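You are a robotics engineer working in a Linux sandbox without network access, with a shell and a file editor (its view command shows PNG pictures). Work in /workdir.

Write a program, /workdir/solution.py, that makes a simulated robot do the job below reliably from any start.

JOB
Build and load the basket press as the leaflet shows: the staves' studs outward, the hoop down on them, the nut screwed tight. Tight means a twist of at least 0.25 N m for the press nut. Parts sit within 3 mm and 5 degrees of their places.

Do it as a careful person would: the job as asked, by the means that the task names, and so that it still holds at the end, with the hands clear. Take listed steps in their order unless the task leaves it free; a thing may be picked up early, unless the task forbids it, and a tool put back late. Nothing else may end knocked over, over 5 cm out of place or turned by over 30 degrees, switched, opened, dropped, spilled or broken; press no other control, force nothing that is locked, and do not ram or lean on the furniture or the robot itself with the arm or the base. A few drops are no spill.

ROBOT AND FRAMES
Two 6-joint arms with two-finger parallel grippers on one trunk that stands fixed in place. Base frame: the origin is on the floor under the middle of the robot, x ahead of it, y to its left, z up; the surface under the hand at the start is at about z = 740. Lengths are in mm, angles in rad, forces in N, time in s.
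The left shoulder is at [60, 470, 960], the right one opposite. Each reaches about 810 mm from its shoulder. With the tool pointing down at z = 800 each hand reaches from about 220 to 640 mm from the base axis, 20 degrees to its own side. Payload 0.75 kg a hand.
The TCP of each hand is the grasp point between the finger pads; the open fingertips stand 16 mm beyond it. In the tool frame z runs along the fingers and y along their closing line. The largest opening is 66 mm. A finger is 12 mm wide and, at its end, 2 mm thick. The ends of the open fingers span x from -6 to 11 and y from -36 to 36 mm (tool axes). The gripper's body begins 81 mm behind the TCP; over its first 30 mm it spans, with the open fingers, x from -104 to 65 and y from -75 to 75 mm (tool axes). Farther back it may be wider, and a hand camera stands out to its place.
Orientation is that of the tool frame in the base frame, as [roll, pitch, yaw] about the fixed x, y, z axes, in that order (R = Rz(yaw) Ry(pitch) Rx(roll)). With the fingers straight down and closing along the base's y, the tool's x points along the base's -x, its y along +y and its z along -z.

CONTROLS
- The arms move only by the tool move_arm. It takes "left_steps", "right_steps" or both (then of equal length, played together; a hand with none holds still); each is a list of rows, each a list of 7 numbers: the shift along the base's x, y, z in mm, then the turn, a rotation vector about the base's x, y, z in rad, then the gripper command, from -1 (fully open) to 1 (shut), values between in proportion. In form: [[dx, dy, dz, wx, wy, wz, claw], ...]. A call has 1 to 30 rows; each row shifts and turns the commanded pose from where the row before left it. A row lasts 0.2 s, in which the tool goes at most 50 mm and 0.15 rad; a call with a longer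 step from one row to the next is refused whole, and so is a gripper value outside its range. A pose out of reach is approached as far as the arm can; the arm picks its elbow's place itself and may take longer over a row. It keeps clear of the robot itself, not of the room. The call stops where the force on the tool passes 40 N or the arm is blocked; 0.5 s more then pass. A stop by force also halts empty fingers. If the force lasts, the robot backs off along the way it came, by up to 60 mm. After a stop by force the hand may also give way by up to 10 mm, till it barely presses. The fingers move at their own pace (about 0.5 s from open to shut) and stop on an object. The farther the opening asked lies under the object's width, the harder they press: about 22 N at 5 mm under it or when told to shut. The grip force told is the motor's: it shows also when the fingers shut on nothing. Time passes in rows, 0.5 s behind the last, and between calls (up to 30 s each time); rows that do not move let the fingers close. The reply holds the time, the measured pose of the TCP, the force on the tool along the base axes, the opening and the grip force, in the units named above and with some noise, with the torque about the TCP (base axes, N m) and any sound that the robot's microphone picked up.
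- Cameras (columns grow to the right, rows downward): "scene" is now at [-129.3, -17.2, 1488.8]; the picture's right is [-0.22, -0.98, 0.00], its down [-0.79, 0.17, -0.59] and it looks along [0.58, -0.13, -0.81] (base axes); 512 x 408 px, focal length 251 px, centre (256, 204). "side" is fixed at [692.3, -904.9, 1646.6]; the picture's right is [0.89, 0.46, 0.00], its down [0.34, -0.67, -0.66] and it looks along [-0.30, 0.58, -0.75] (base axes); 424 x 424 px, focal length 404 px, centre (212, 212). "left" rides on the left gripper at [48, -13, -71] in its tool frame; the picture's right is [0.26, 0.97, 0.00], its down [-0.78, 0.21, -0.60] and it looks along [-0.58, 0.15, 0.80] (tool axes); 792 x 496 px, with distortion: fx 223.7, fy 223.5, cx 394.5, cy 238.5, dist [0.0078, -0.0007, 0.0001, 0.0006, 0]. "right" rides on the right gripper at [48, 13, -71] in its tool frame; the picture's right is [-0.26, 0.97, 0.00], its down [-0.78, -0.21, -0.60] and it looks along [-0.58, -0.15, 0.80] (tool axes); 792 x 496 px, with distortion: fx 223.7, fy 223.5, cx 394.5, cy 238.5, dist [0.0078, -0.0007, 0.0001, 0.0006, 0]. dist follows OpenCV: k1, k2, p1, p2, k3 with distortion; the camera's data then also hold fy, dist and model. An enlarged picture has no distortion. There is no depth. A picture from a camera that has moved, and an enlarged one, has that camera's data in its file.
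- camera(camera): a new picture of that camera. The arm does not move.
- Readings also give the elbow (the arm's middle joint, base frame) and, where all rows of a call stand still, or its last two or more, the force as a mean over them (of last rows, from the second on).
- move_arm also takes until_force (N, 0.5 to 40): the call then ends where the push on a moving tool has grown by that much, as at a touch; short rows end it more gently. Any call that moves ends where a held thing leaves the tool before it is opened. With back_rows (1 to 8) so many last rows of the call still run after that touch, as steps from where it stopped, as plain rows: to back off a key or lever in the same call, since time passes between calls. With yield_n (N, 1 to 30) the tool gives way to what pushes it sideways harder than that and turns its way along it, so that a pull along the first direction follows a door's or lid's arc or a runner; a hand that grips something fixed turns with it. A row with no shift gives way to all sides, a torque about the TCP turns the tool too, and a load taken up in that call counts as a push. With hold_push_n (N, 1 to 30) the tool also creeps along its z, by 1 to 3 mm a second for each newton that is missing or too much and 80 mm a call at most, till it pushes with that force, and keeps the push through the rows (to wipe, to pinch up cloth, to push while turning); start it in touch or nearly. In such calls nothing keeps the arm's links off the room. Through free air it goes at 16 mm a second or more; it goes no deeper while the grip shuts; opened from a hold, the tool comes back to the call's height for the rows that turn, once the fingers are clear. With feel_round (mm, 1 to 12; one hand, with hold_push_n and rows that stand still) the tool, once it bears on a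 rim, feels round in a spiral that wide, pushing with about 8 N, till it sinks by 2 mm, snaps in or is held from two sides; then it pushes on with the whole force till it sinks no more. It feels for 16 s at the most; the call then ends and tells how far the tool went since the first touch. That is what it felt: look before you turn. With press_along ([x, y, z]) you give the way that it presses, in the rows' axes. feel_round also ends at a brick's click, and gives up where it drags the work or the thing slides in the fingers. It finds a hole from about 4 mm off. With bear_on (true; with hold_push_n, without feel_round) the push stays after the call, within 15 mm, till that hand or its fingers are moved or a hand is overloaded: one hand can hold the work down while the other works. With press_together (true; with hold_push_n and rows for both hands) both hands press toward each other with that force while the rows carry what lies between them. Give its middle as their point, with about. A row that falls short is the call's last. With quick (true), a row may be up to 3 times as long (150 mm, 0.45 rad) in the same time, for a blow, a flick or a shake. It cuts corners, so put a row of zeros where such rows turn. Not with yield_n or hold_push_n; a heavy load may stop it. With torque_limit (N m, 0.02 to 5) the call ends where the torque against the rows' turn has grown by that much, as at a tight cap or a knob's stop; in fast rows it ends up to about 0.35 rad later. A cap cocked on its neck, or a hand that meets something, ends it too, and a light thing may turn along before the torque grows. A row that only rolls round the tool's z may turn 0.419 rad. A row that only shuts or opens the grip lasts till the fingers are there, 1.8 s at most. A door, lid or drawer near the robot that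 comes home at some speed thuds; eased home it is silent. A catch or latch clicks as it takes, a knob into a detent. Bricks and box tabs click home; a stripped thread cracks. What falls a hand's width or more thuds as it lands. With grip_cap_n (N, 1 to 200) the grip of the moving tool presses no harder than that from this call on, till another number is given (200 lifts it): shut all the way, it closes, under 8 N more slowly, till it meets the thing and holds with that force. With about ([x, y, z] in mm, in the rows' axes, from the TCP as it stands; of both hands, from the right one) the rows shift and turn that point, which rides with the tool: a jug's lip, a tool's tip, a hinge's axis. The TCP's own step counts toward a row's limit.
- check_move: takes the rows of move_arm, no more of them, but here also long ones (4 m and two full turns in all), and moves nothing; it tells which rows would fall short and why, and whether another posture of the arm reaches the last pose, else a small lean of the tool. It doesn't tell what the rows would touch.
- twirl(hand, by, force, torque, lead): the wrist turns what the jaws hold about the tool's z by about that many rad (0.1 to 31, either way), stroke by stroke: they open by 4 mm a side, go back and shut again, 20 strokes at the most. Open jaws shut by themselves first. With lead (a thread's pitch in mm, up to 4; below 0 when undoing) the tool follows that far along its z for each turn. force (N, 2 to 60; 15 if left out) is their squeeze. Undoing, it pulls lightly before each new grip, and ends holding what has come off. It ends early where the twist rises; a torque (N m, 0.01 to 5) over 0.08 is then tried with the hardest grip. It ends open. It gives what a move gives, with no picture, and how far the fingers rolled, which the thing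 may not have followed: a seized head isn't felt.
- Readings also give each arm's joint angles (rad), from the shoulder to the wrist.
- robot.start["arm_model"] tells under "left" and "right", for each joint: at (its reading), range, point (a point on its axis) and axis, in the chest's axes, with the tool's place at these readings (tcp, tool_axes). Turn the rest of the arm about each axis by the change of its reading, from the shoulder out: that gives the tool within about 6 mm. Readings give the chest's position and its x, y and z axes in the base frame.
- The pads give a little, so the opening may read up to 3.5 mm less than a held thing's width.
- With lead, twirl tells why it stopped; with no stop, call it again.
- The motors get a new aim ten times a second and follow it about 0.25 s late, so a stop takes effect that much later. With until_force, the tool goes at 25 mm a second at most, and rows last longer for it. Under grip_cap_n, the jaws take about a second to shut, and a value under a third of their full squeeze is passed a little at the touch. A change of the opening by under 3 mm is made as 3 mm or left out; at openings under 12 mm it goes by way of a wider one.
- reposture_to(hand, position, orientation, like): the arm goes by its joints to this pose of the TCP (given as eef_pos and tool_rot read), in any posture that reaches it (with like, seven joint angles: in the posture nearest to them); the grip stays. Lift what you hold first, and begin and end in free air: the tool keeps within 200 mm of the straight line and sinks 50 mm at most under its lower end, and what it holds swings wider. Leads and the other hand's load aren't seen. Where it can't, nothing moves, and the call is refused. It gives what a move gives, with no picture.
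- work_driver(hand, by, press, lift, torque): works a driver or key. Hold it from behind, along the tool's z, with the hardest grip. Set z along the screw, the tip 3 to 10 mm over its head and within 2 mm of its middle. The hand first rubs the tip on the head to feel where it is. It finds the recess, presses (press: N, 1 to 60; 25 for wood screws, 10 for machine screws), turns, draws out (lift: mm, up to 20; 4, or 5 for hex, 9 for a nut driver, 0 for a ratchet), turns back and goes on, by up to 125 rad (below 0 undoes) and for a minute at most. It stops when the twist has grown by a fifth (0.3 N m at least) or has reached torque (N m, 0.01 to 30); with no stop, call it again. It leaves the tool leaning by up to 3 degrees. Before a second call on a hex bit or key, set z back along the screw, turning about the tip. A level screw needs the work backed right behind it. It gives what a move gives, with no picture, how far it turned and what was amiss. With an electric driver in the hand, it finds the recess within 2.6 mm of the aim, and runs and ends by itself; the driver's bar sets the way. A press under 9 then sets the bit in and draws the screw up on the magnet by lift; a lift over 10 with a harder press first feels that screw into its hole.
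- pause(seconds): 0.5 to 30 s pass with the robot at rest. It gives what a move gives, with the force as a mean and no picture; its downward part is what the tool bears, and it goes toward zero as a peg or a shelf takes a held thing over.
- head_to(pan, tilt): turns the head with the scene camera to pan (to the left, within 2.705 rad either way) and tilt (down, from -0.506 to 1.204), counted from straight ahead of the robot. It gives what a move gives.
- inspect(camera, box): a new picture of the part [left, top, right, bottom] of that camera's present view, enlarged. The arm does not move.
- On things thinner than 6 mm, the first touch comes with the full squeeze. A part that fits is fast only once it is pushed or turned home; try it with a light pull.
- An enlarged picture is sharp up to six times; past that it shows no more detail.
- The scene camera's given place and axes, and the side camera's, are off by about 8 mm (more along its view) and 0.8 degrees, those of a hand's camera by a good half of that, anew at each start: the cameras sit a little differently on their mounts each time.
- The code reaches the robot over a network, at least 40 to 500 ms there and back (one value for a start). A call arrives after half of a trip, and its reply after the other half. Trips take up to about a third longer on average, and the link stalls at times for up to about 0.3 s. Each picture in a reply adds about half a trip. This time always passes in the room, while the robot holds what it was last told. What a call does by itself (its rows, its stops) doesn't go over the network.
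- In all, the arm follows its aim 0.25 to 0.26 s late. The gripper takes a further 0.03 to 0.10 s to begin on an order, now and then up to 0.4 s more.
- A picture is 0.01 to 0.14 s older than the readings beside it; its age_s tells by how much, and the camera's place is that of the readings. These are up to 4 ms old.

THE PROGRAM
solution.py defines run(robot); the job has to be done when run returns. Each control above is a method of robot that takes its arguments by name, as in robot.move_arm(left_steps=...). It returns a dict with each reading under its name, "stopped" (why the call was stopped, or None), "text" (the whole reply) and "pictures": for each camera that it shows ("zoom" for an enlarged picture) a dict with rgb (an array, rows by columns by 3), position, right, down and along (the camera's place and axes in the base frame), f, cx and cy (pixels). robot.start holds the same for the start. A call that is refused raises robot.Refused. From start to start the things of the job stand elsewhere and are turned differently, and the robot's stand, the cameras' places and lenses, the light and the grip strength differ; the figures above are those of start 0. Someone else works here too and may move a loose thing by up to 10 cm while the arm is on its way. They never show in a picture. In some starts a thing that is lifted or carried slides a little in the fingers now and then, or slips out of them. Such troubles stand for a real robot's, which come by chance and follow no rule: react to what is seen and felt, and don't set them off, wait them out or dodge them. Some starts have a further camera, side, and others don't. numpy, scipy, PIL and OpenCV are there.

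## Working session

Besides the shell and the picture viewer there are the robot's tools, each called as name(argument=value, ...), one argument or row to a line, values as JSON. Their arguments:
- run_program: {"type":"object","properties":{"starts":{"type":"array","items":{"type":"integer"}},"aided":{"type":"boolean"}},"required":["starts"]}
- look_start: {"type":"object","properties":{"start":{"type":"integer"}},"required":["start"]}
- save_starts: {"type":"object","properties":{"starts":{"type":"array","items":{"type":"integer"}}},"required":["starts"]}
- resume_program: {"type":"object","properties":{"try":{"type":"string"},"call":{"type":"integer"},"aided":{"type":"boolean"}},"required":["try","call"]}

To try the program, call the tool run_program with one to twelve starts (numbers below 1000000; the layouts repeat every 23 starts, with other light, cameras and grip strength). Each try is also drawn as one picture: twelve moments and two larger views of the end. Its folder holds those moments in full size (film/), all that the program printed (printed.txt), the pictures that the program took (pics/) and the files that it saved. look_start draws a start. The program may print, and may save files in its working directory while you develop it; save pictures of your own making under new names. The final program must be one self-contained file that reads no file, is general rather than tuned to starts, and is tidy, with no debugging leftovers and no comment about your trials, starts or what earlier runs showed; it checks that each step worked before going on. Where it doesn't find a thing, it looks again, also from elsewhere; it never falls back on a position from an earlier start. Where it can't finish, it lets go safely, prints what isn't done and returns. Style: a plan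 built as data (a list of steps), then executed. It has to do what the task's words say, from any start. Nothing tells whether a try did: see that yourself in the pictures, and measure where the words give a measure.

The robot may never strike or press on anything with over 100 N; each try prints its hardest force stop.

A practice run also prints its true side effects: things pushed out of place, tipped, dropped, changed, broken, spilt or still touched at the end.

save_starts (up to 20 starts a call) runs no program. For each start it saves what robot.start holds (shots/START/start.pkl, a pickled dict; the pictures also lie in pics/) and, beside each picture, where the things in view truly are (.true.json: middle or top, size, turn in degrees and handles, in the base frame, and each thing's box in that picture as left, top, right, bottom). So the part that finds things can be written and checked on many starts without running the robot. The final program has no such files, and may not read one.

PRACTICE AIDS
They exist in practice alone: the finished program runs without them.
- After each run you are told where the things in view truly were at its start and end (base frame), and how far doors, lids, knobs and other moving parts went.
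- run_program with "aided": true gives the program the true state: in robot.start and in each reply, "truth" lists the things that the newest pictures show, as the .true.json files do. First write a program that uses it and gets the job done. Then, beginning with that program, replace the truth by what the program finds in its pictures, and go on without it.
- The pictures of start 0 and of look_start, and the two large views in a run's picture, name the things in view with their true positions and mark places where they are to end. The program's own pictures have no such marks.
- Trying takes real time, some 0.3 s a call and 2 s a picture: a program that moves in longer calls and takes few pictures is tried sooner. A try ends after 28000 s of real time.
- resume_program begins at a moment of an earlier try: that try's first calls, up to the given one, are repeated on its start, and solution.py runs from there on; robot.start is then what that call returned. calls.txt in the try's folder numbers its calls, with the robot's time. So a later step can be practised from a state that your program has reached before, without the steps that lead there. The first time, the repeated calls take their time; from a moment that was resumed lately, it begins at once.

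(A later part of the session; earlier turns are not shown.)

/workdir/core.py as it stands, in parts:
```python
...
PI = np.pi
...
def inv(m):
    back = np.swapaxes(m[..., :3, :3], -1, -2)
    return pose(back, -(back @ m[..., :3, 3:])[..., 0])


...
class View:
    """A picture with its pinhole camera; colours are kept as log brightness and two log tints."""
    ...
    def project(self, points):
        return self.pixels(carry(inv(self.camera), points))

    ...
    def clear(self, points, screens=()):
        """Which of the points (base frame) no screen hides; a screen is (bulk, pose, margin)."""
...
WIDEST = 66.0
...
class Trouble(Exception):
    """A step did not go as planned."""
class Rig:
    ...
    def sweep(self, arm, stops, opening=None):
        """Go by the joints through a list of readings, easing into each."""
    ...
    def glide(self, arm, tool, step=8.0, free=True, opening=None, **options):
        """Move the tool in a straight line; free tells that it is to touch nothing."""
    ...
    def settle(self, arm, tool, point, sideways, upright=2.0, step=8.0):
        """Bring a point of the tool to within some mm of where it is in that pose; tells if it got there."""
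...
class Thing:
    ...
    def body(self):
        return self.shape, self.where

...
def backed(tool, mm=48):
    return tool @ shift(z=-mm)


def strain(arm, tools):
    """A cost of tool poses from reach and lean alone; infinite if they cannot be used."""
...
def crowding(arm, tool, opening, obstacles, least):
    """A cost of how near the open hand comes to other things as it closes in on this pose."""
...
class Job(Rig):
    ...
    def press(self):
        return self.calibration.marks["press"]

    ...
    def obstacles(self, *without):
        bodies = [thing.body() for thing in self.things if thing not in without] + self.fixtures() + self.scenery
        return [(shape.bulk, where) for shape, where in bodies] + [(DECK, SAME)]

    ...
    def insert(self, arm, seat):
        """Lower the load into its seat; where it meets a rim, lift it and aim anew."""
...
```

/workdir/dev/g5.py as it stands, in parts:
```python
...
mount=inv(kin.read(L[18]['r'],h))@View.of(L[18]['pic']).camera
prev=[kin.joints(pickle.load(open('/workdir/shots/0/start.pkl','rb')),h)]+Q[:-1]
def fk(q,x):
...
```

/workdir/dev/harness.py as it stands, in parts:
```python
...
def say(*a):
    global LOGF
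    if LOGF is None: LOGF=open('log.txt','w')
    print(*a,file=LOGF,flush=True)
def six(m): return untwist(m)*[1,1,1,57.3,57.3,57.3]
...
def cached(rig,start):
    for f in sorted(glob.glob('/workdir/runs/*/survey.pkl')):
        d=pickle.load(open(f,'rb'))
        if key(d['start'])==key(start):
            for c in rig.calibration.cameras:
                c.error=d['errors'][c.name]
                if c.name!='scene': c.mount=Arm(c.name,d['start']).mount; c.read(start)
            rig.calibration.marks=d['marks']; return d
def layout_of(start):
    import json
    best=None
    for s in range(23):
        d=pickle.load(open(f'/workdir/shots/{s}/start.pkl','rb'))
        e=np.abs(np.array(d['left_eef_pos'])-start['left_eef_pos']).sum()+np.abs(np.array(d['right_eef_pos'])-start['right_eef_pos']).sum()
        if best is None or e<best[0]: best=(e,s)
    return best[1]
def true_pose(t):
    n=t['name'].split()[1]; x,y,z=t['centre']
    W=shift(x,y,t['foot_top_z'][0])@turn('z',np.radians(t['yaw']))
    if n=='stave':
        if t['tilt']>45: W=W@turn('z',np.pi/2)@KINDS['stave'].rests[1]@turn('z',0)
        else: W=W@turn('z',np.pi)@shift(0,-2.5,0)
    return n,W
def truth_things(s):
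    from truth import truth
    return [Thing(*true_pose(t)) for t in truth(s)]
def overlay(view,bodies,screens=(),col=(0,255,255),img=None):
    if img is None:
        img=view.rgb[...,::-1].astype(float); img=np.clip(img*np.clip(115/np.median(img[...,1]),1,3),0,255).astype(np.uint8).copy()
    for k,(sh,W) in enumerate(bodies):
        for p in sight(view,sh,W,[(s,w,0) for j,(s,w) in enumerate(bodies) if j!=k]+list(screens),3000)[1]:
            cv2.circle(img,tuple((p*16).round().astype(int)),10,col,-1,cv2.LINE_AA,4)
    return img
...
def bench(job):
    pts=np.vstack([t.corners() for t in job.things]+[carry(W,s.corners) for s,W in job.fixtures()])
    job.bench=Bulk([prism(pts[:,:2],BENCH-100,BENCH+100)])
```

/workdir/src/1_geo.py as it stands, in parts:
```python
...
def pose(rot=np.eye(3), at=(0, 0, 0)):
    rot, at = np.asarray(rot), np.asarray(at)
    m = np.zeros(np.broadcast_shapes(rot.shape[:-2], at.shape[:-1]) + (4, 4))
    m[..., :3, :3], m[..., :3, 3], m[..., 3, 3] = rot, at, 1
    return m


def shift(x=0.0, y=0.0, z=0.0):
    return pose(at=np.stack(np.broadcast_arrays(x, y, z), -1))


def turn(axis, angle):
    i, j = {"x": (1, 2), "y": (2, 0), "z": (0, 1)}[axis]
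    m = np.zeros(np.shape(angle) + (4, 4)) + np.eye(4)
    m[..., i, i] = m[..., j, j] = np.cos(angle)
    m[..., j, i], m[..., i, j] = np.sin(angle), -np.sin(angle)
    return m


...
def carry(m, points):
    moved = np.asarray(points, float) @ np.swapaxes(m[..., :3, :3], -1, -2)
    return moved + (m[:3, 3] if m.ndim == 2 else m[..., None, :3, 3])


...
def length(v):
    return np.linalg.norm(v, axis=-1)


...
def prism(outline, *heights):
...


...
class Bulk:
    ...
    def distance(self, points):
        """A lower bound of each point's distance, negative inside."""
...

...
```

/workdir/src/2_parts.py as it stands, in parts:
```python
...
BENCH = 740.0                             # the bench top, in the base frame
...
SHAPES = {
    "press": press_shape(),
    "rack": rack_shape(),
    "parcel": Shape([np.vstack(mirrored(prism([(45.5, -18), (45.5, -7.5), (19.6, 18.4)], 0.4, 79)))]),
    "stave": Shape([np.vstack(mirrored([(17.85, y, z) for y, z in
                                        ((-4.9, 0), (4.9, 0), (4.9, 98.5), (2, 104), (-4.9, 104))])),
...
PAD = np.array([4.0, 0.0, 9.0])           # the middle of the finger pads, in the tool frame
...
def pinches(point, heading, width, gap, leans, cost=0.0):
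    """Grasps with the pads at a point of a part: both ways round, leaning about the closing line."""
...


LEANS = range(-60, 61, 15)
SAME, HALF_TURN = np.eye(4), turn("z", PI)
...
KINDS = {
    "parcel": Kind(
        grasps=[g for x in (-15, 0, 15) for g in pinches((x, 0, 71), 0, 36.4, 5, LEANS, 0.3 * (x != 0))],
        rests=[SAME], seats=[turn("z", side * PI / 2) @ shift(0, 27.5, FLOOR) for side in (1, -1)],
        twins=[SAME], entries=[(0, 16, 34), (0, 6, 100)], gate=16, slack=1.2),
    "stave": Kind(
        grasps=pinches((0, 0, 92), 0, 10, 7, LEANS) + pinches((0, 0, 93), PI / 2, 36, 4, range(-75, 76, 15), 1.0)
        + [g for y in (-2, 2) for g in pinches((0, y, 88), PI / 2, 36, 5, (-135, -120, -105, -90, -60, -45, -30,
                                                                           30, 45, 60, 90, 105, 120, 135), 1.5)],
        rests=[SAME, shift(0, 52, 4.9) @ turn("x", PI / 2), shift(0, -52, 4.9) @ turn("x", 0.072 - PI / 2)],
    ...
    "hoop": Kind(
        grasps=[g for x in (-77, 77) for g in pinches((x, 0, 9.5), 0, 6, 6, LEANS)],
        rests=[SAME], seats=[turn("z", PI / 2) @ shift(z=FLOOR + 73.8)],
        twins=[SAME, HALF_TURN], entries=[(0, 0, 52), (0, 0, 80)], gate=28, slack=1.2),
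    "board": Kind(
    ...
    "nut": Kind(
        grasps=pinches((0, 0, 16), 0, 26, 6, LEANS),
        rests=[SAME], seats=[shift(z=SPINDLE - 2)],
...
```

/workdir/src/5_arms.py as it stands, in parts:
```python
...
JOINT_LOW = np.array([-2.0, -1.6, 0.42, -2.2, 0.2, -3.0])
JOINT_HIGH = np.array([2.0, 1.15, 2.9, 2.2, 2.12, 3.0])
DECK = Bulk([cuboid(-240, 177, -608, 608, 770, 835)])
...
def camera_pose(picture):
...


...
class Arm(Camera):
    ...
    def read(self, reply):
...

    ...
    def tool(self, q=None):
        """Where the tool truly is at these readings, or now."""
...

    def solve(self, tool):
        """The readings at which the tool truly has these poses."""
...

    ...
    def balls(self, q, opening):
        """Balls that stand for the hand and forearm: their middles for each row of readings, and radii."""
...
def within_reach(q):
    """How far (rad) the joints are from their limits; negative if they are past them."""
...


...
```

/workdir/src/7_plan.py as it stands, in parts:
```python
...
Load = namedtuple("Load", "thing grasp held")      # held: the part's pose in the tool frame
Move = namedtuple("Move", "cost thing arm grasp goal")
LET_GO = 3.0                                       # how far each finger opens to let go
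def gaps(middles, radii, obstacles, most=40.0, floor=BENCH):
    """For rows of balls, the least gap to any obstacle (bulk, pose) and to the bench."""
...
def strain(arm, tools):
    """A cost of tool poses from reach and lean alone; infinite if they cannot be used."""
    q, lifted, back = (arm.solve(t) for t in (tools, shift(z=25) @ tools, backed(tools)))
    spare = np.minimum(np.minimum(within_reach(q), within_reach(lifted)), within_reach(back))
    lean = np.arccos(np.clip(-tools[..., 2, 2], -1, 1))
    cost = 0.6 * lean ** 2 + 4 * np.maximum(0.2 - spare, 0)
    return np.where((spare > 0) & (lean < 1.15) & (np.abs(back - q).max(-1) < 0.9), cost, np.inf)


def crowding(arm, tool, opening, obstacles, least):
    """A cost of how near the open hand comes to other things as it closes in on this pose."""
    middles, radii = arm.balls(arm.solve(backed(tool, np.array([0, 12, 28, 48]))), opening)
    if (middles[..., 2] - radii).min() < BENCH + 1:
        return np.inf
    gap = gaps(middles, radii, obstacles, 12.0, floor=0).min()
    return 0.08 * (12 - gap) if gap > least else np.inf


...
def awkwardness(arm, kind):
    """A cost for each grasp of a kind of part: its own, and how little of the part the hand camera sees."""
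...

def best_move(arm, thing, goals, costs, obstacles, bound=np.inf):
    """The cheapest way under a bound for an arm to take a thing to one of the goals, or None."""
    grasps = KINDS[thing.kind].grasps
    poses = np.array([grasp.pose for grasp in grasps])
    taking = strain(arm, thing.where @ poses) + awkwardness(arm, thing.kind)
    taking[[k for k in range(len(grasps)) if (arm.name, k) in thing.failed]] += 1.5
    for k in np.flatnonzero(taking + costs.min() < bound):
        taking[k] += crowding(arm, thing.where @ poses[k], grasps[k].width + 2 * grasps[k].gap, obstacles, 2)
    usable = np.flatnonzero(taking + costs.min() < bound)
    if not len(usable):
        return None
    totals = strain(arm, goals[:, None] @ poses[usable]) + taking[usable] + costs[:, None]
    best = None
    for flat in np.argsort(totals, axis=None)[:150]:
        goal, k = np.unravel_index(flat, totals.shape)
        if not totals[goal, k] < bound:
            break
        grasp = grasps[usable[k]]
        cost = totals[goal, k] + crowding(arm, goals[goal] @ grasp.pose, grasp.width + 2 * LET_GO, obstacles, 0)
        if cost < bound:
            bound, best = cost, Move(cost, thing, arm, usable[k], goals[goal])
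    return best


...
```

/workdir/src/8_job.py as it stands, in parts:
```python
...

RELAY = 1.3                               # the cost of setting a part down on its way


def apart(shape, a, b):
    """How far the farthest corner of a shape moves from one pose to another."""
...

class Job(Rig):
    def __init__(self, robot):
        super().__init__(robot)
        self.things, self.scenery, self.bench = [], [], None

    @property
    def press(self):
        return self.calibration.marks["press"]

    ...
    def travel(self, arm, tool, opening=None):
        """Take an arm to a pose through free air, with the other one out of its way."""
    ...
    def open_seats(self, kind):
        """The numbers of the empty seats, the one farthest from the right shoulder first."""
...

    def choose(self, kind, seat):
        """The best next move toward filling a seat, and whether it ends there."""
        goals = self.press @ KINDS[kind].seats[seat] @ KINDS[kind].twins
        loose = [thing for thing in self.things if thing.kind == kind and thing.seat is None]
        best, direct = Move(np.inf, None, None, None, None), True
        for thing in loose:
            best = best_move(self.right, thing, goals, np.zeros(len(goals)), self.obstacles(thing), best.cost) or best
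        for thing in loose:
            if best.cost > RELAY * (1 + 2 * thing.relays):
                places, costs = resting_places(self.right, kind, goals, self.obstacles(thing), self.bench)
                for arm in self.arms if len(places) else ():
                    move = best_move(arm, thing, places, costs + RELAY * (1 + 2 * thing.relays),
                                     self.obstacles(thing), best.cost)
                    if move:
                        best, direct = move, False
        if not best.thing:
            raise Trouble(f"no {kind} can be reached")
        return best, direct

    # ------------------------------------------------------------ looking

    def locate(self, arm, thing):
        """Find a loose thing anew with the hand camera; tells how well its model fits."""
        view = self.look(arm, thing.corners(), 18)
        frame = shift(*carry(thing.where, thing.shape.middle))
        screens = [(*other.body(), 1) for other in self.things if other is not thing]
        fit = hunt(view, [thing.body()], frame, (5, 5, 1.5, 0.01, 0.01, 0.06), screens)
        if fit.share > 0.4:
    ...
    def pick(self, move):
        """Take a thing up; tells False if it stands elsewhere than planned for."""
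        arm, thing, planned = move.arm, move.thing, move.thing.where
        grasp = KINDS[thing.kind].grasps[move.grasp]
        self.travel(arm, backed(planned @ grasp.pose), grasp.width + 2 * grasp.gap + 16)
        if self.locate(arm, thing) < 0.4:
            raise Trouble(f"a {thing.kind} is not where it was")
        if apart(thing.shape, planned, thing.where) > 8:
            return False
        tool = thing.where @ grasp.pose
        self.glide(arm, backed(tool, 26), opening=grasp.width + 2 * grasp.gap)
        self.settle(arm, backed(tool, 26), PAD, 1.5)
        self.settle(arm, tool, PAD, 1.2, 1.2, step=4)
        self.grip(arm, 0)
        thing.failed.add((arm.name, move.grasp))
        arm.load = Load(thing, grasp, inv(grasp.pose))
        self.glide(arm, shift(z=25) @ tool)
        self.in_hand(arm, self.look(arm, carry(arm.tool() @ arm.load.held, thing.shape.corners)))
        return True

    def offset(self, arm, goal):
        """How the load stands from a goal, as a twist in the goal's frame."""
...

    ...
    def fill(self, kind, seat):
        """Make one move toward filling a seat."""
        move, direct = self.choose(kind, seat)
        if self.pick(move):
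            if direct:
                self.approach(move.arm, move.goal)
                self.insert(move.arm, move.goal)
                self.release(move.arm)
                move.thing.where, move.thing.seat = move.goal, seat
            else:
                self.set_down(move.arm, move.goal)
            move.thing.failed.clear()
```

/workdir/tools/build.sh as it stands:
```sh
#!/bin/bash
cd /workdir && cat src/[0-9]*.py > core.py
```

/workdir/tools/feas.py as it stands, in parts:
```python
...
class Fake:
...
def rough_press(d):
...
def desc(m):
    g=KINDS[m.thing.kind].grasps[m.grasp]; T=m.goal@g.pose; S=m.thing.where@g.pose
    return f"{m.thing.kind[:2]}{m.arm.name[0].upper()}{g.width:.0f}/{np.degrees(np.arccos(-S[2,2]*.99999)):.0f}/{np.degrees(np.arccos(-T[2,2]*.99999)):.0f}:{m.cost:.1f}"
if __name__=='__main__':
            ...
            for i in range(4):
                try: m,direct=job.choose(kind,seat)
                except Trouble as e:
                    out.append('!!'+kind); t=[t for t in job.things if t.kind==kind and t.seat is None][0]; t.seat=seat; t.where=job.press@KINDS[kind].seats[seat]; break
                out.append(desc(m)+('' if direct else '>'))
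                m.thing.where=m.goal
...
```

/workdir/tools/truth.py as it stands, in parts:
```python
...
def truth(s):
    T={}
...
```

```bash
cd /workdir && cat > /tmp/dg.py <<'EOF'
import sys; sys.path.insert(0,'/workdir/tools')
from feas import *
for s,kind in [(4,'parcel'),(5,'parcel'),(6,'parcel'),(9,'parcel'),(14,'parcel'),(18,'parcel'),(19,'parcel'),(1,'parcel'),(13,'nut'),(17,'nut'),(22,'nut'),(12,'hoop'),(6,'stave'),(8,'stave'),(12,'stave')]:
    d=pickle.load(open(f'/workdir/shots/{s}/start.pkl','rb')); job=Job(Fake(d))
    if not cached(job,d):
        c=rough_press(d); P=shift(c[0],c[1],BENCH)
        job.calibration.marks={'press':P,'rack':P@shift(50,280)@turn('z',PI/2)}
    job.things=truth_things(s)
    if kind!='parcel': job.things=[t for t in job.things if t.kind==kind or (t.kind=='nut')]
    for t in job.things:
        if t.kind!=kind: continue
        G=KINDS[kind].grasps; poses=np.array([g.pose for g in G]); o=[];tot=0
        for arm in job.arms:
            st=strain(arm,t.where@poses); cr=np.array([crowding(arm,t.where@g.pose,g.width+2*g.gap,job.obstacles(t),2) if np.isfinite(x) else np.inf for g,x in zip(G,st)])
            o.append(f"{arm.name} d={length(t.where[:2,3]-arm.shoulder[:2,3]):.0f} reach {np.isfinite(st).sum()} free {np.isfinite(cr).sum()}"); tot+=np.isfinite(cr).sum()
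        if tot<3 or kind in('hoop',): print(s,kind,t.where[:3,3].round(),'yaw %.0f'%np.degrees(np.arctan2(t.where[1,0],t.where[0,0])),'up %.0f'%t.where[2,2],o,'press',job.press[:2,3].round())
EOF
python3 /tmp/dg.py; python3 -c "
import sys; sys.path.insert(0,'tools')
from truth import truth
for s in (6,8): print([t for t in truth(s) if t['tilt']>5])"
```

```text
4 parcel [455. -40. 740.] yaw 148 up 1 ['right d=584 reach 25 free 0', 'left d=645 reach 21 free 0'] press [ 381. -129.]
14 parcel [645.  81. 740.] yaw 72 up 1 ['right d=804 reach 0 free 0', 'left d=703 reach 0 free 0'] press [ 438. -150.]
19 parcel [577. -93. 740.] yaw 150 up 1 ['right d=640 reach 0 free 0', 'left d=764 reach 0 free 0'] press [ 436. -198.]
13 nut [ 294. -175.  740.] yaw 175 up 1 ['right d=377 reach 18 free 1', 'left d=686 reach 0 free 0'] press [ 421. -210.]
17 nut [ 580. -160.  740.] yaw 115 up 1 ['right d=605 reach 0 free 0', 'left d=817 reach 0 free 0'] press [ 439. -242.]
22 nut [ 544. -241.  740.] yaw 28 up 1 ['right d=535 reach 3 free 0', 'left d=860 reach 0 free 0'] press [ 426. -162.]
12 hoop [ 701. -366.  740.] yaw 121 up 1 ['right d=649 reach 0 free 0', 'left d=1053 reach 0 free 0'] press [484. -42.]
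6 stave [ 630. -125.  745.] yaw -18 up 0 ['right d=667 reach 20 free 0', 'left d=824 reach 0 free 0'] press [ 436. -154.]
8 stave [610.  -8. 745.] yaw 9 up 0 ['right d=718 reach 0 free 0', 'left d=728 reach 0 free 0'] press [427. -50.]
12 stave [662.  -6. 740.] yaw -177 up 1 ['right d=760 reach 0 free 0', 'left d=767 reach 0 free 0'] press [484. -42.]
[{'name': 'oak stave', 'centre': [614.0, -174.0, 747.0], 'size': [36.0, 15.0, 104.0], 'yaw': -108.0, 'tilt': 90, 'foot_top_z': [740.0, 755.0]}]
[{'name': 'oak stave', 'centre': [618.0, -59.0, 747.0], 'size': [36.0, 15.0, 104.0], 'yaw': -81.0, 'tilt': 90, 'foot_top_z': [740.0, 755.0]}]
```

```bash
cd /workdir && python3 - <<'EOF'
s=open('src/2_parts.py').read()
s=s.replace("LEANS = range(-60, 61, 15)","LEANS = range(-75, 76, 15)")
s=s.replace('''grasps=[g for x in (-15, 0, 15) for g in pinches((x, 0, 71), 0, 36.4, 5, LEANS, 0.3 * (x != 0))],''',
'''grasps=[g for x in (-15, 0, 15) for g in pinches((x, 0, 71), 0, 36.4, 5, LEANS, 0.3 * (x != 0))],''')
s=s.replace('''pinches((0, 0, 93), PI / 2, 36, 4, range(-75, 76, 15), 1.0)
        + [g for y in (-2, 2) for g in pinches((0, y, 88), PI / 2, 36, 5, (-135, -120, -105, -90, -60, -45, -30,
                                                                           30, 45, 60, 90, 105, 120, 135), 1.5)],''','''pinches((0, 0, 93), PI / 2, 36, 4, LEANS, 1.0)
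        + [g for y in (-3, 3) for z in (30, 55, 85) for g in pinches((0, y, z), PI / 2, 36, 5, range(-150, 151, 15), 2)],''')
s=s.replace('''grasps=[g for x in (-77, 77) for g in pinches((x, 0, 9.5), 0, 6, 6, LEANS)],''','''grasps=[g for x in (-77, 77) for g in pinches((x, 0, 9.5), 0, 6, 6, LEANS)]
        + [g for a in np.arange(8) * PI / 4 if abs(np.cos(a)) < 0.9
           for g in pinches((64.5 * np.cos(a), 64.5 * np.sin(a), 9.5), a + PI / 2, 3, 6, LEANS, 1.0)],''')
s=s.replace('''grasps=pinches((0, 0, 16), 0, 26, 6, LEANS),''','''grasps=[g for a in (-0.45, 0, 0.45) for g in pinches((0, 0, 16), a, 26, 6, LEANS, 2 * abs(a))]
        + [g for x in (-22, 22) for g in pinches((x, 0, 23), 0, 6, 6, LEANS, 2.0)],''')
open('src/2_parts.py','w').write(s)

s=open('src/7_plan.py').read()
i=s.index('def best_move')
s=s[:i]+'''def swivelled(tool, angle):
    """A tool pose turned about the upright through its pads."""
    pads = pose(at=(tool @ shift(*PAD))[..., :3, 3])
    return pads @ turn("z", angle) @ inv(pads) @ tool


def spread_for(grasp, swivel):
    """The opening with which the fingers close in on a grasp."""
    return min(WIDEST, grasp.width / np.cos(swivel) + 16 * abs(np.tan(swivel)) + 2 * grasp.gap)


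def taking(arm, thing, obstacles, bound):
    """For each grasp, the cost of taking a thing by it, and by how much the hand has to swivel the thing."""
    grasps = KINDS[thing.kind].grasps
    tools = swivelled(thing.where @ np.array([grasp.pose for grasp in grasps])[:, None], SWIVELS)
    costs = strain(arm, tools) + awkwardness(arm, thing.kind)[:, None] + 2.5 * np.sqrt(np.abs(SWIVELS))
    costs[[k for name, k in thing.failed if name == arm.name]] += 1.5
    least, swivels = np.full(len(grasps), float(bound)), np.zeros(len(grasps))
    for k, j in np.ndindex(costs.shape):
        if costs[k, j] < least[k]:
            cost = costs[k, j] + crowding(arm, tools[k, j], spread_for(grasps[k], SWIVELS[j]), obstacles, 2)
            if cost < least[k]:
                least[k], swivels[k] = cost, SWIVELS[j]
    return np.where(least < bound, least, np.inf), swivels


def putting(arm, kind, goals, costs, obstacles, before):
    """For each grasp, the cost of putting a part at the best of the goals, and that goal's number."""
    grasps = KINDS[kind].grasps
    least, chosen = np.full(len(grasps), np.inf), np.zeros(len(grasps), int)
    for k in np.argsort(before):
        if before[k] + costs.min() < least.min() + 1.5:
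            totals = strain(arm, goals @ grasps[k].pose) + costs + before[k]
            for j in np.argsort(totals)[:12]:
                if totals[j] < least[k]:
                    cost = totals[j] + crowding(arm, goals[j] @ grasps[k].pose, grasps[k].width + 2 * LET_GO, obstacles, 0)
                    if cost < least[k]:
                        least[k], chosen[k] = cost, j
    return least, chosen


def best_move(arm, thing, goals, costs, obstacles, bound):
    """The cheapest way under a bound for an arm to take a thing to one of the goals, or None."""
    before, swivels = taking(arm, thing, obstacles, bound - costs.min())
    totals, chosen = putting(arm, thing.kind, goals, costs, obstacles, before)
    k = np.argmin(totals)
    return Move(totals[k], thing, arm, k, swivels[k], goals[chosen[k]]) if totals[k] < bound else None


def resting_places(arm, kind, rest, goals, costs, obstacles, bench):
    """Free places on the bench for a part, with the cost of taking it from there to one of the goals."""
    shape, grasps = SHAPES[kind], KINDS[kind].grasps
    onward = putting(arm, kind, goals, costs, obstacles, awkwardness(arm, kind)
                     + np.array([0 if (rest @ grasp.pose)[2, 2] < -0.3 else np.inf for grasp in grasps]))[0]
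    good = np.argsort(onward)[:8]
    spots = prism(np.mgrid[200:700:20, -600:400:20].reshape(2, -1).T, BENCH)
    spots = spots[(bench.distance(spots) < -12) & (gaps(spots[:, None], np.zeros(1), obstacles, 25.0, floor=0) > 20)]
    places = (pose(at=spots)[:, None] @ turn("z", np.arange(12) * PI / 6) @ rest).reshape(-1, 4, 4)
    totals = (strain(arm, places[:, None] @ np.array([grasps[k].pose for k in good])) + onward[good]).min(1)
    places, totals = places[np.isfinite(totals)], totals[np.isfinite(totals)]
    points = shape.points[::len(shape.points) // 40]
    room = gaps(carry(places, points), np.zeros(len(points)), obstacles, 50.0, floor=0)
    return places[room > 14], (totals + RELAY + 0.025 * (50 - room))[room > 14]


'''
s=s.replace('''"cost thing arm grasp goal")''','''"cost thing arm grasp swivel goal")
RELAY = 1.3                                        # the cost of setting a part down on its way
SWIVELS = np.array([0, -0.25, 0.25, -0.5, 0.5])    # how askew the fingers may close on a part''')
s=s.replace("(lean < 1.15)","(lean < 1.4)").replace("if (middles[..., 2] - radii).min() < BENCH + 1:","if (middles[..., 2] - 1.25 * radii).min() < BENCH + 0.5:")
open('src/7_plan.py','w').write(s)

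s=open('src/8_job.py').read()
s=s.replace('''RELAY = 1.3                               # the cost of setting a part down on its way


''','')
i=s.index('    def choose'); j=s.index('    # ------------------------------------------------------------ looking')
s=s[:i]+'''    def choose(self, kind, seat):
        """The best next move toward filling a seat, and how many more moves the part needs after it."""
        seats = self.press @ KINDS[kind].seats[seat] @ KINDS[kind].twins
        loose = [thing for thing in self.things if thing.kind == kind and thing.seat is None]
        goals = {thing: (seats, np.zeros(len(seats))) for thing in loose}
        best, bound = None, np.inf
        for more in range(3):
            for thing in loose:
                obstacles, tired = self.obstacles(thing), 1.5 * thing.relays * more
                if bound < (RELAY + 0.5 + 3 * (more > 1)) * more + tired or not len(goals[thing][0]):
                    continue
                if more:
                    rest = SAME if more == 1 else rest_of(thing)
                    goals[thing] = resting_places(self.right, kind, rest, *goals[thing], obstacles, self.bench)
                places, costs = goals[thing]
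                for arm in self.arms[:1 + more] if len(places) else ():
                    move = best_move(arm, thing, places, costs + tired, obstacles, bound)
                    if move:
                        best, bound = (move, more), move.cost
        if not best:
            raise Trouble(f"no {kind} can be reached")
        return best

'''+s[j:]
s=s.replace('''class Job(Rig):''','''def rest_of(thing):
    """The way of lying on the bench that is nearest to a thing's pose."""
    return max(KINDS[thing.kind].rests, key=lambda rest: rest[2, :3] @ thing.where[2, :3])


class Job(Rig):''')
open('src/8_job.py','w').write(s)
s=open('tools/feas.py').read()
s=s.replace("m,direct=job.choose(kind,seat)","m,more=job.choose(kind,seat); direct=not more").replace("('' if direct else '>')","'>'*more").replace(":{m.cost:.1f}\"",":{m.cost:.1f}\"+('~%.2f'%m.swivel if m.swivel else '')")
s=s.replace("                out.append(desc(m)+'>'*more)","                if m.cost>(3 if more else 1.7) or m.swivel or (kind=='stave' and KINDS[kind].grasps[m.grasp].width>20): out.append(desc(m)+'>'*more)")
open('tools/feas.py','w').write(s)
EOF
tools/build.sh; cat > tools/feasall.sh <<'EOF'
cd /workdir; export OMP_NUM_THREADS=1 OPENBLAS_NUM_THREADS=1; (python3 tools/feas.py 0 1 2 3 4 5 6 7 8 9 10 11 > /tmp/f1 2>&1 & python3 tools/feas.py 12 13 14 15 16 17 18 19 20 21 22 > /tmp/f2 2>&1; wait); cat /tmp/f1 /tmp/f2
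EOF
bash tools/feasall.sh
```

```text
0 [ 384. -198.] 423 7s paR36/0/0:3.8>
1 [ 368. -200.] 410 7s paR36/15/15:2.6 paL36/0/0:3.1> stR10/45/45:1.8
2 [ 413. -262.] 410 5s paR36/30/30:1.8 paR36/45/45:2.4 stL10/60/60:4.0>
3 [ 462. -240.] 463 6s stL10/60/60:4.1> stL10/45/45:4.2~0.25>
4 [ 381. -129.] 468 15s paR36/45/45:2.6 !!parcel stR10/15/15:2.7~0.50
5 [432. -51.] 560 12s paL36/15/15:3.1> stR36/15/15:1.5 stL10/45/45:3.0>
6 [ 436. -154.] 491 11s paR36/15/15:2.0 stR10/30/30:3.0~-0.50 stL36/30/30:3.1> !!stave
7 [ 439. -103.] 527 10s stR36/15/15:1.7
8 [427. -50.] 558 12s stR36/15/15:1.5 stR10/45/45:1.7 !!stave nuR26/15/15:1.9
9 [ 456. -144.] 512 10s paR36/15/15:1.9 paL36/15/15:3.4> paR36/30/30:2.2 stR10/15/15:1.8 stR36/30/30:3.1>
10 [ 437. -153.] 492 8s stR10/30/30:3.3~-0.50
11 [ 434. -155.] 489 7s stR10/30/30:3.2~-0.50 stL36/45/45:3.5>
12 [484. -42.] 602 11s stR36/30/30:1.6 !!stave hoR6/30/30:3.4~0.25
13 [ 421. -210.] 445 6s 
14 [ 438. -150.] 495 7s !!parcel
15 [ 463. -208.] 481 7s paR36/30/30:2.8 stR36/45/45:5.5~-0.25>
16 [ 479. -150.] 527 8s stR36/15/15:1.5 stL10/45/45:3.0>
17 [ 439. -242.] 443 6s paR36/15/15:2.0 stL36/15/15:2.9> nuR26/15/15:3.3~0.50
18 [ 442. -176.] 482 8s paR36/30/30:1.9 stR10/15/15:2.4~-0.50 stR10/45/45:2.2 stL36/45/45:3.5>
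19 [ 436. -198.] 464 6s paR36/30/30:3.0~0.25
20 [ 427. -242.] 432 4s paR36/15/15:2.6
21 [ 425. -152.] 484 7s stL36/15/15:2.9>
22 [ 426. -162.] 479 7s paR36/30/30:1.8 paR36/30/30:2.1 stL36/30/30:3.3>
```

```bash
cd /workdir && cat > /tmp/dg.py <<'EOF'
import sys; sys.path.insert(0,'/workdir/tools')
from feas import *
ims=[]
for s,kind,xy in [(4,'parcel',(455,-40)),(14,'parcel',(645,81)),(6,'stave',(630,-125)),(8,'stave',(610,-8)),(12,'stave',(662,-6))]:
    d=pickle.load(open(f'/workdir/shots/{s}/start.pkl','rb')); job=Job(Fake(d))
    if not cached(job,d):
        c=rough_press(d); P=shift(c[0],c[1],BENCH)
        job.calibration.marks={'press':P,'rack':P@shift(50,280)@turn('z',PI/2)}
    job.things=truth_things(s); t=min(job.things,key=lambda t:length(t.where[:2,3]-xy))
    p=d['pictures']['scene']; v=View(p['rgb'],p['f'],(p['cx']-.5,p['cy']-.5),camera_pose(p)); c=v.project(t.where[:3,3]).astype(int)
    big=View(cv2.resize(p['rgb'],None,fx=4,fy=4,interpolation=cv2.INTER_CUBIC),v.f*4,(v.centre+.5)*4-.5,v.camera)
    ims.append(overlay(big,[t.body()])[(c[1]-40)*4:(c[1]+50)*4,(c[0]-50)*4:(c[0]+50)*4])
    if kind!='parcel': job.things=[u for u in job.things if u is t or u.kind not in('stave','parcel')]
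    G=KINDS[kind].grasps; tools=swivelled(t.where@np.array([g.pose for g in G])[:,None],SWIVELS)
    for arm in job.arms:
        st=strain(arm,tools); print(s,arm.name,np.isfinite(st).sum(0),'best spare',within_reach(arm.solve(tools)).max().round(2))
        rows=[]
        for k,j in np.argwhere(np.isfinite(st)):
            m,r=arm.balls(arm.solve(backed(tools[k,j],np.array([0,12,28,48]))),spread_for(G[k],SWIVELS[j]))
            gs=[gaps(m,r,[o],12.,0).min() for o in job.obstacles(t)]; names=[u.kind for u in job.things if u is not t]+['press','rack','deck']
            rows.append((min(min(gs),(m[...,2]-1.25*r).min()-BENCH),names[np.argmin(gs)],round(min(gs),1),round((m[...,2]-1.25*r).min()-BENCH,1),round(st[k,j],1),SWIVELS[j],round(np.degrees(np.arccos(-tools[k,j][2,2]*.9999))),(G[k].pose@shift(*PAD))[:3,3].round()))
        for r in sorted(rows,key=lambda r:-r[0])[:3]: print('    ',*r[1:])
cv2.imwrite('/tmp/a.png',np.vstack([np.hstack(ims[:3]),np.hstack(ims[3:]+[ims[0]*0])]))
EOF
python3 /tmp/dg.py
```

```text
4 right [25 26 36 31 36] best spare 0.36
     press 0.5 61.9 0.2 0.5 30 [-15.   0.  71.]
     press -0.0 63.1 0.0 0.5 15 [-15.   0.  71.]
     press -0.5 59.8 0.8 0.0 45 [-15.   0.  71.]
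4 left [21 10 26 14 24] best spare 0.33
     press -0.5 59.8 0.4 0.0 45 [-15.   0.  71.]
     press -0.8 61.8 0.8 0.5 45 [-15.   0.  71.]
     press -0.8 61.8 0.4 0.25 45 [-15.   0.  71.]
14 right [0 0 0 0 0] best spare -0.22
14 left [0 0 0 0 0] best spare -0.09
6 right [54 66 31 38  0] best spare 0.28
     board 12.0 -0.0 0.6 -0.25 15 [ 0.  3. 55.]
     press 11.2 -0.0 0.5 -0.5 15 [ 0.  3. 55.]
     board 12.0 -0.0 0.4 0.0 15 [ 0.  3. 85.]
6 left [0 0 0 0 0] best spare -0.23
8 right [0 0 0 2 0] best spare 0.0
     hoop -5.2 -6.3 1.2 -0.5 45 [ 0.  0. 93.]
     hoop -8.8 -3.3 1.2 -0.5 45 [ 0.  3. 85.]
8 left [0 0 0 0 0] best spare -0.17
12 right [0 0 0 0 0] best spare 0.02
12 left [0 0 0 0 0] best spare -0.04
```

View /tmp/a.png

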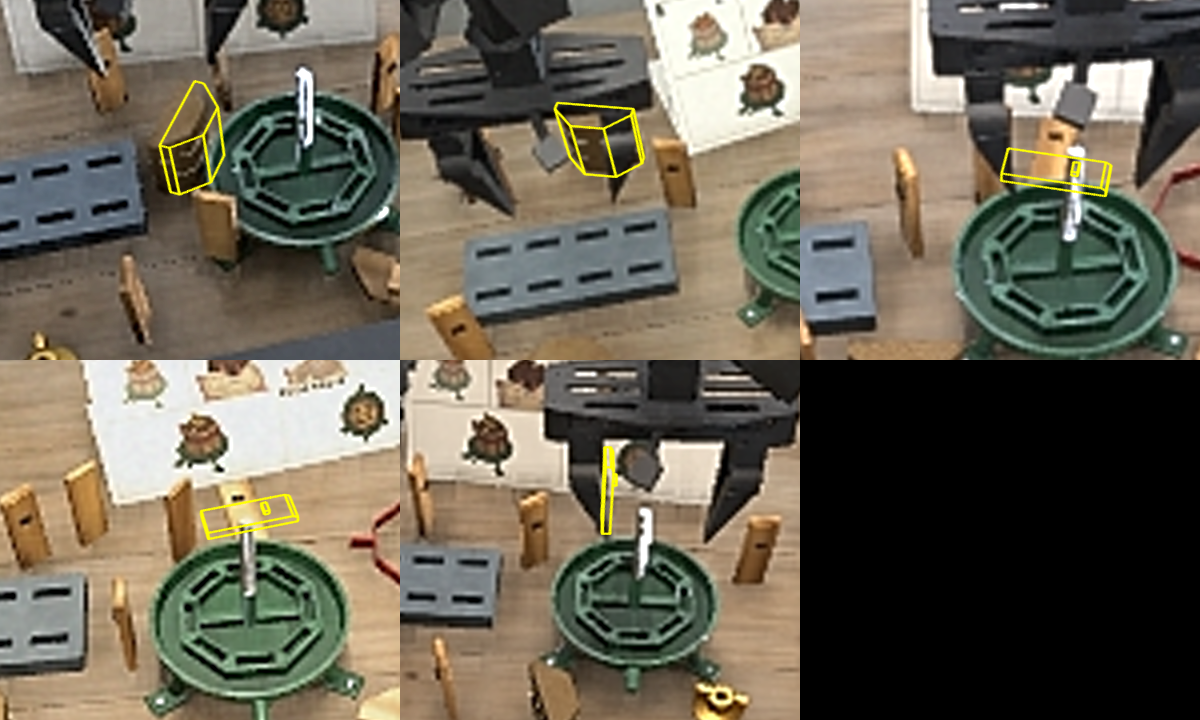

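```bash
cd /workdir && python3 - <<'EOF'
import pickle
d=pickle.load(open('shots/0/start.pkl','rb'))
m=d['arm_model']['right']
print([j['range'] for j in m['joints']] if 'joints' in m else m)
s=open('dev/harness.py').read()
s=s.replace("W=W@turn('z',np.pi/2)@KINDS['stave'].rests[1]@turn('z',0)","W=W@turn('z',np.pi)@KINDS['stave'].rests[1]")
open('dev/harness.py','w').write(s)
EOF
python3 /tmp/dg.py | grep -A3 -E "^(6|8) right"; python3 - <<'EOF'
import sys; sys.path.insert(0,'/workdir/dev')
from harness import *
for s in (6,8): print([t.where.round(1)[:3] for t in truth_things(s) if t.where[2,2]<.5])
EOF
```

```text
{'at': [0.67474, -0.01274, 0.0, 1.50971, 0.0007, 1.65911, 0.67195], 'range': [[-3.05433, 3.05433], [-1.81514, 1.22173], [0.0, 0.0], [0.03491, 3.10669], [-3.05433, 3.05433], [-1.8326, 2.19911], [-3.05433, 3.05433]], 'point': [[60.0, -470.0, -48.0], [60.0, -470.0, 0.0], [60.0, -470.0, 0.0], [103.5, -435.2, 300.7], [259.3, -310.6, 315.5], [337.1, -248.3, 322.8], [335.9, -249.2, 218.1]], 'axis': [[0.0, 0.0, 1.0], [-0.6248, 0.7808, 0.0], [0.0, 0.0, 0.0], [-0.6248, 0.7808, 0.0], [0.7787, 0.6231, 0.0737], [-0.6248, 0.7808, 0.0006], [-0.0117, -0.0086, -0.9999]], 'slides': [False, False, False, False, False, False, False], 'tcp': [334.9, -250.0, 123.1], 'tool_axes': [[-0.9999, -0.0022, 0.0109], [-0.0022, 1.0, -0.0085], [-0.0109, -0.0086, -0.9999]]}
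6 right [23 58 33 78 60] best spare 0.38
     board 12.0 74.2 1.4 0.5 60 [ 0.  0. 92.]
     board 12.0 82.8 1.0 0.5 45 [ 0.  0. 92.]
     board 12.0 83.7 0.3 -0.5 30 [ 0.  0. 92.]
--
8 right [29 12 37 28  6] best spare 0.21
     board 12.0 83.8 0.7 0.25 45 [ 0.  0. 93.]
     board 12.0 84.7 0.9 0.0 30 [ 0.  0. 93.]
     board 12.0 81.8 0.6 0.25 45 [ 0.  0. 93.]
[array([[   0.3,   -0. ,    1. ,  564.5],
       [   1. ,    0. ,   -0.3, -157.9],
       [   0. ,    1. ,    0. ,  744.9]])]
[array([[ -0.2,  -0. ,   1. , 566.6],
       [  1. ,  -0. ,   0.2, -67.1],
       [  0. ,   1. ,   0. , 744.9]])]
```

```bash
cd /workdir && python3 - <<'EOF'
s=open('src/5_arms.py').read()
s=s.replace("JOINT_HIGH = np.array([2.0, 1.15,","JOINT_HIGH = np.array([2.0, 1.19,")
open('src/5_arms.py','w').write(s)
s=open('src/2_parts.py').read()
s=s.replace('''grasps=[g for x in (-15, 0, 15) for g in pinches((x, 0, 71), 0, 36.4, 5, LEANS, 0.3 * (x != 0))],''',
'''grasps=[g for x in (-15, 0, 15) for g in pinches((x, 0, 71), 0, 36.4, 5, LEANS, 0.3 * (x != 0))
                + pinches((x, 0, 76), 0, 36.4, 4, LEANS, 1.2)],''')
s=s.replace('''        + [g for y in (-3, 3) for z in (30, 55, 85)''','''        + [g for x in (-10, 10) for g in pinches((x, 0, 94), 0, 10, 7, (-68, -52, 52, 68), 0.6)]
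        + [g for y in (-3.5, 3.5) for z in (30, 55, 85)''')
open('src/2_parts.py','w').write(s)
s=open('src/7_plan.py').read()
s=s.replace("SWIVELS = np.array([0, -0.25, 0.25, -0.5, 0.5])    #","SWIVELS = np.array([0, -1, 1, -2, 2, -3, 3]) / 4.5  #")
open('src/7_plan.py','w').write(s)
EOF
sed -i 's/(630,-125)/(564,-158)/; s/(610,-8)/(566,-67)/' /tmp/dg.py; tools/build.sh; bash tools/feasall.sh
```

```text
0 [ 384. -198.] 423 8s paR36/30/30:2.9
1 [ 368. -200.] 410 9s paR36/15/15:2.6 paL36/0/0:3.1>
2 [ 413. -262.] 410 7s paR36/30/30:1.8 paR36/45/45:2.2 stL10/45/45:3.7>
3 [ 462. -240.] 463 8s stL10/52/52:3.8> stL10/52/52:3.9>
4 [ 381. -129.] 468 19s paR36/45/45:2.4 paR36/15/15:3.6 stR10/15/15:2.7~0.44
5 [432. -51.] 560 14s paL36/15/15:3.1> stR36/15/15:2.7~-0.22
6 [ 436. -154.] 491 13s paR36/15/15:2.0 stR10/15/15:2.9~-0.67 stL36/30/30:3.1> !!stave
7 [ 439. -103.] 527 15s stR36/15/15:1.6
8 [427. -50.] 558 16s stR36/15/15:1.5 !!stave
9 [ 456. -144.] 512 11s paR36/15/15:1.9 paL36/15/15:3.4> paR36/15/15:2.2 stR10/15/15:1.8 stR10/30/30:3.0~0.67
10 [ 437. -153.] 492 9s stR10/30/30:3.3~-0.44
11 [ 434. -155.] 489 8s stR10/30/30:3.1~-0.44 stL36/45/45:3.5>
12 [484. -42.] 602 14s stR36/30/30:1.6 stL36/60/60:6.9~0.67> hoR6/30/30:3.3~0.22
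13 [ 421. -210.] 445 8s 
14 [ 438. -150.] 495 9s paL36/45/45:7.0~0.67>
15 [ 463. -208.] 481 9s paR36/30/30:2.1 stR10/45/45:5.1~0.67>
16 [ 479. -150.] 527 11s stR36/15/15:1.5
17 [ 439. -242.] 443 7s paR36/15/15:2.0 stL36/15/15:2.9> nuR26/15/15:2.4
18 [ 442. -176.] 482 10s paR36/30/30:1.9 stR10/15/15:2.3~-0.44 stR10/45/45:2.0 stL36/45/45:3.5>
19 [ 436. -198.] 464 9s paR36/30/30:2.8~0.22
20 [ 427. -242.] 432 6s paR36/15/15:2.6
21 [ 425. -152.] 484 9s stR10/30/30:1.7 stL36/15/15:2.9>
22 [ 426. -162.] 479 9s paR36/30/30:1.8 paR36/30/30:2.0 stL36/30/30:3.2>
```

```bash
cd /workdir && sed -i 's/for y in (-3.5, 3.5) for z/for y in (-5, 5) for z/' src/2_parts.py && sed -i 's/2.5 \* np.sqrt(np.abs(SWIVELS))/4 * np.sqrt(np.abs(SWIVELS))/' src/7_plan.py && tools/build.sh && python3 /tmp/dg.py | grep -A3 -E "^(6|8) right"; python3 tools/feas.py 6 8
```

```text
6 right [41 23 44  0 36  0 20] best spare 0.3
     press 11.4 2.0 0.7 0.6666666666666666 15 [ 0.  5. 55.]
     press 3.7 2.0 0.6 0.6666666666666666 15 [ 0.  5. 30.]
     press 11.4 2.0 0.4 0.4444444444444444 15 [ 0.  5. 55.]
--
8 right [19  3 14  0  2  0 10] best spare 0.12
     press -4.5 0.8 0.7 0.6666666666666666 30 [ 0.  5. 30.]
     press -6.6 0.7 1.0 0.6666666666666666 45 [ 0.  5. 55.]
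     press -8.2 1.6 0.6 0.6666666666666666 30 [ 0.  5. 30.]
6 [ 436. -154.] 491 15s paR36/15/15:2.0 stL36/30/30:3.1> stR10/30/30:4.1~-0.44 stR36/15/15:10.2~0.22>> stR36/45/45:6.0>
8 [427. -50.] 558 16s stR36/15/15:1.5 !!stave
```

```bash
cd /workdir && cat > /tmp/dg2.py <<'EOF'
import sys; sys.path.insert(0,'/workdir/tools')
from feas import *
s=8; d=pickle.load(open(f'/workdir/shots/{s}/start.pkl','rb')); job=Job(Fake(d)); cached(job,d)
job.things=truth_things(s); t=min(job.things,key=lambda t:length(t.where[:2,3]-(566,-67))); job.things=[t]
print(job.right.error/np.where(job.right.spread>1,1,.01745))
for arm in job.arms:
  rows=[]
  for z in range(8,100,8):
    for g,lean in zip(pinches((0,5,z),PI/2,36,5,range(-150,151,5)),list(range(-150,151,5))*2):
        for sw in np.arange(-6,7)/9:
            T=swivelled(t.where@g.pose,sw)
            if T[2,2]>-.2: continue
            q=arm.solve(T); sp=within_reach(q)
            if sp<-.02: continue
            m,r=arm.balls(arm.solve(backed(T,np.array([0,12,28,48]))),spread_for(g,sw))
            dd=SHAPES['press'].bulk.distance(carry(inv(job.press),m.reshape(-1,3))).reshape(4,-1)-r
            rows.append((dd.min().round(1),np.unravel_index(dd.argmin(),dd.shape),z,lean,round(np.degrees(np.arccos(-T[2,2]))),round(sw,2),sp.round(3),((m[...,2]-r).min()-BENCH).round(1),q.round(2)))
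  for r in sorted(rows,key=lambda r:-r[0])[:10]: print(arm.name,*r)
EOF
python3 /tmp/dg2.py | sed 's/np.int64//g'
```

```text
[ 1.   -2.14  1.2   0.04 -0.05 -0.01 -1.8   0.04  0.1   4.53  1.82 -2.61 -0.05 -0.06 -0.03  2.3   3.42 -1.49 -0.03 -0.42 -0.1 ]
right 7.8 ((2), (89)) 48 -120 30 0.67 -0.02 0.8 [ 0.64  1.21  0.63  0.07  0.76 -0.25]
right 6.8 ((0), (236)) 56 -125 35 0.56 0.026 0.7 [ 0.65  1.16  0.76  0.01  0.58 -0.11]
right 6.8 ((0), (236)) 56 -125 35 0.67 0.014 0.7 [ 0.63  1.18  0.73  0.14  0.62 -0.31]
right 6.8 ((0), (237)) 64 -125 35 0.56 -0.019 0.7 [ 0.65  1.21  0.66  0.01  0.63 -0.11]
right 6.5 ((2), (245)) 64 -125 35 0.44 -0.017 0.7 [ 0.67  1.21  0.67 -0.11  0.63  0.1 ]
right 5.5 ((1), (201)) 48 120 30 0.67 0.018 1.6 [0.64 1.17 0.72 0.08 0.71 2.88]
right 5.1 ((2), (245)) 48 -120 30 0.56 -0.008 0.8 [ 0.66  1.2   0.65 -0.02  0.74 -0.07]
right 4.2 ((2), (89)) 48 -125 35 0.67 0.054 0.7 [ 0.64  1.14  0.81  0.14  0.57 -0.32]
right 3.8 ((2), (237)) 88 -140 50 0.67 -0.01 0.8 [ 0.59  1.2   0.81  0.57  0.31 -0.74]
right 3.5 ((2), (245)) 48 -125 35 0.56 0.064 0.7 [ 0.66  1.13  0.84  0.01  0.54 -0.1 ]
```

```bash
cd /workdir && sed -i 's/range(-150, 151, 15), 2)/range(-150, 151, 12), 2)/' src/2_parts.py && tools/build.sh && python3 tools/feas.py 8 && cat > dev/trace.py <<'EOF'
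"""Dev only: a Job that logs what it does."""
from harness import *
import traceback, copy
class Counting:
    def __init__(s,robot,n=0): s.robot=robot; s.n=n; s.start=robot.start; s.Refused=robot.Refused; s.time=robot.start['time_s']; s.last=None
    def __getattr__(s,name):
        f=getattr(s.robot,name)
        def call(**k):
            r=f(**k); s.n+=1; s.time=r.get('time_s',s.time)
            if name!='inspect': s.last=r
            if r.get('stopped'): say('   STOPPED',s.n,r['stopped'])
            for line in r['text'].split('\n'):
                if 'sound' in line.lower() or 'hear' in line.lower(): say('   SOUND',s.n,line[:200])
            return r
        return call
FITS=[]
def wrapfit(name):
    f=getattr(core,name)
    def g(views,bodies,frame,spread,*a,**k):
        top=not wrapfit.depth; wrapfit.depth+=1
        try: fit=f(views,bodies,frame,spread,*a,**k)
        finally: wrapfit.depth-=1
        if top and not wrapfit.quiet: FITS.append((views[0] if isinstance(views,list) else views,[(s,fit.motion@w) for s,w in bodies],fit,six(inv(frame)@fit.motion@frame),a[0] if a else ()))
        return fit
    setattr(core,name,g)
wrapfit.depth=0; wrapfit.quiet=False
wrapfit('align'); wrapfit('hunt')
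def flush(tag,n):
    if not FITS: return
    imgs={}; txt=[]
    for i,(v,b,fit,m,scr) in enumerate(FITS):
        imgs[id(v)]=overlay(v,b,scr,col=[(0,255,255),(255,255,0),(255,0,255)][i%3],img=imgs.get(id(v))); txt.append('%.2f/%d %s'%(fit.share,fit.count,m.round(1)))
    for k,im in enumerate(imgs.values()): cv2.imwrite('o%04d%s_%s.jpg'%(n,'abcdefghijklmnopqrstuvwxyz'[k%26] if k else '',tag),im,[cv2.IMWRITE_JPEG_QUALITY,88])
    say('  ',n,tag,' | '.join(txt[:4])); FITS.clear()
class Traced(Job):
    def __init__(s,robot):
        super().__init__(Counting(robot))
    def dump(s):
        r=s.robot; d={k:v for k,v in s.__dict__.items() if k!='robot'}
        class P(pickle.Pickler):
            def persistent_id(self,o):
                for k,v in SHAPES.items():
                    if o is v: return k
                if isinstance(o,np.ndarray) and o.size>300000: return 'big'
        with open('state_%04d_%.1f.pkl'%(r.n,r.time),'wb') as f: P(f).dump(d)
    def restore(s):
        class U(pickle.Unpickler):
            def persistent_load(self,k): return SHAPES.get(k)
        c=[]
        for f in glob.glob('/workdir/runs/*/state_*.pkl'):
            t=float(f[:-4].split('_')[-1])
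            if abs(t-s.robot.time)<.35 and s.robot.time>0:
                d=U(open(f,'rb')).load(); c.append((max(np.abs(a.q-b.q).max() for a,b in zip(d['arms'],s.arms)),-os.path.getmtime(f),f,d))
        if not c: return False
        e,_,f,d=min(c,key=lambda c:c[:2]); say('restored',f,e); s.__dict__.update(d); s.robot.n=int(f.split('_')[-2]); return True
def hook(name,text=None):
    f=getattr(Job,name)
    def g(s,*a,**k):
        top=not hook.depth; hook.depth+=1
        try: r=f(s,*a,**k)
        finally:
            hook.depth-=1
            if top: flush(name,s.robot.n)
        if text: say('     ',text(s,r,*a))
        return r
    setattr(Traced,name,g)
hook.depth=0
hook('locate'); hook('in_hand'); hook('gauge',lambda s,r,arm,seat:'off %s held %s w %.1f F %s'%((s.offset(arm,r)*[1,1,1,57.3,57.3,57.3]).round(1),six(arm.load.grasp.pose@arm.load.held).round(1),arm.width,arm.force))
def _choose(s,kind,seat):
    s.dump(); t0=time.time(); m,more=Job.choose(s,kind,seat); g=KINDS[kind].grasps[m.grasp]
    say('==',s.robot.n,kind,seat,m.arm.name,'from',m.thing.where[:3,3].round(),'to',m.goal[:3,3].round(),'more',more,'cost %.1f'%m.cost,'w',g.width,'pad',(g.pose@shift(*PAD))[:3,3].round(),'lean %.0f'%np.degrees(np.arccos(-.9999*(m.goal@g.pose)[2,2])),'swivel %.2f'%m.swivel,'%.1fs'%(time.time()-t0))
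    return m,more
Traced.choose=_choose
def _settle(s,arm,tool,*a,**k):
    n=s.robot.n; r=Job.settle(s,arm,tool,*a,**k); say('      settle',r,s.robot.n-n,six(inv(tool)@arm.tool()).round(1)); return r
Traced.settle=_settle
EOF
python3 - <<'EOF'
s=open('/workdir/src/8_job.py').read()
s=s.replace('''        self.travel(arm, backed(planned @ grasp.pose), grasp.width + 2 * grasp.gap + 16)
''','''        opening = spread_for(grasp, move.swivel)
        self.travel(arm, backed(swivelled(planned @ grasp.pose, move.swivel)), opening + 16)
''').replace('''        tool = thing.where @ grasp.pose
        self.glide(arm, backed(tool, 26), opening=grasp.width + 2 * grasp.gap)''','''        tool = swivelled(thing.where @ grasp.pose, move.swivel)
        self.glide(arm, backed(tool, 26), opening=opening)''').replace('''        move, direct = self.choose(kind, seat)
        if self.pick(move):
            if direct:''','''        move, more = self.choose(kind, seat)
        if self.pick(move):
            if not more:''')
open('/workdir/src/8_job.py','w').write(s)
EOF
tools/build.sh; cat > solution.py <<'EOF'
import sys
sys.path.insert(0,'/workdir/dev')
from trace import *
def run(robot):
    job=Traced(robot)
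    if not job.restore():
        cached(job,robot.start); job.things=truth_things(layout_of(robot.start)); bench(job)
        for a in job.arms: job.sweep(a,[a.solve(a.home)])
    try:
        for kind in('parcel','stave','hoop','board','block'):
            while job.open_seats(kind): job.fill(kind,job.open_seats(kind)[0])
    except Exception: say(traceback.format_exc()); print(traceback.format_exc()[-300:])
    job.dump()
EOF
mv dev/trace.py dev/tracing.py; sed -i 's/from trace import/from tracing import/' solution.py; python3 -c "import solution"
```

```text
8 [427. -50.] 558 18s stR36/15/15:1.5 stR36/36/36:11.8~0.67>> stR36/24/66:6.2>
```

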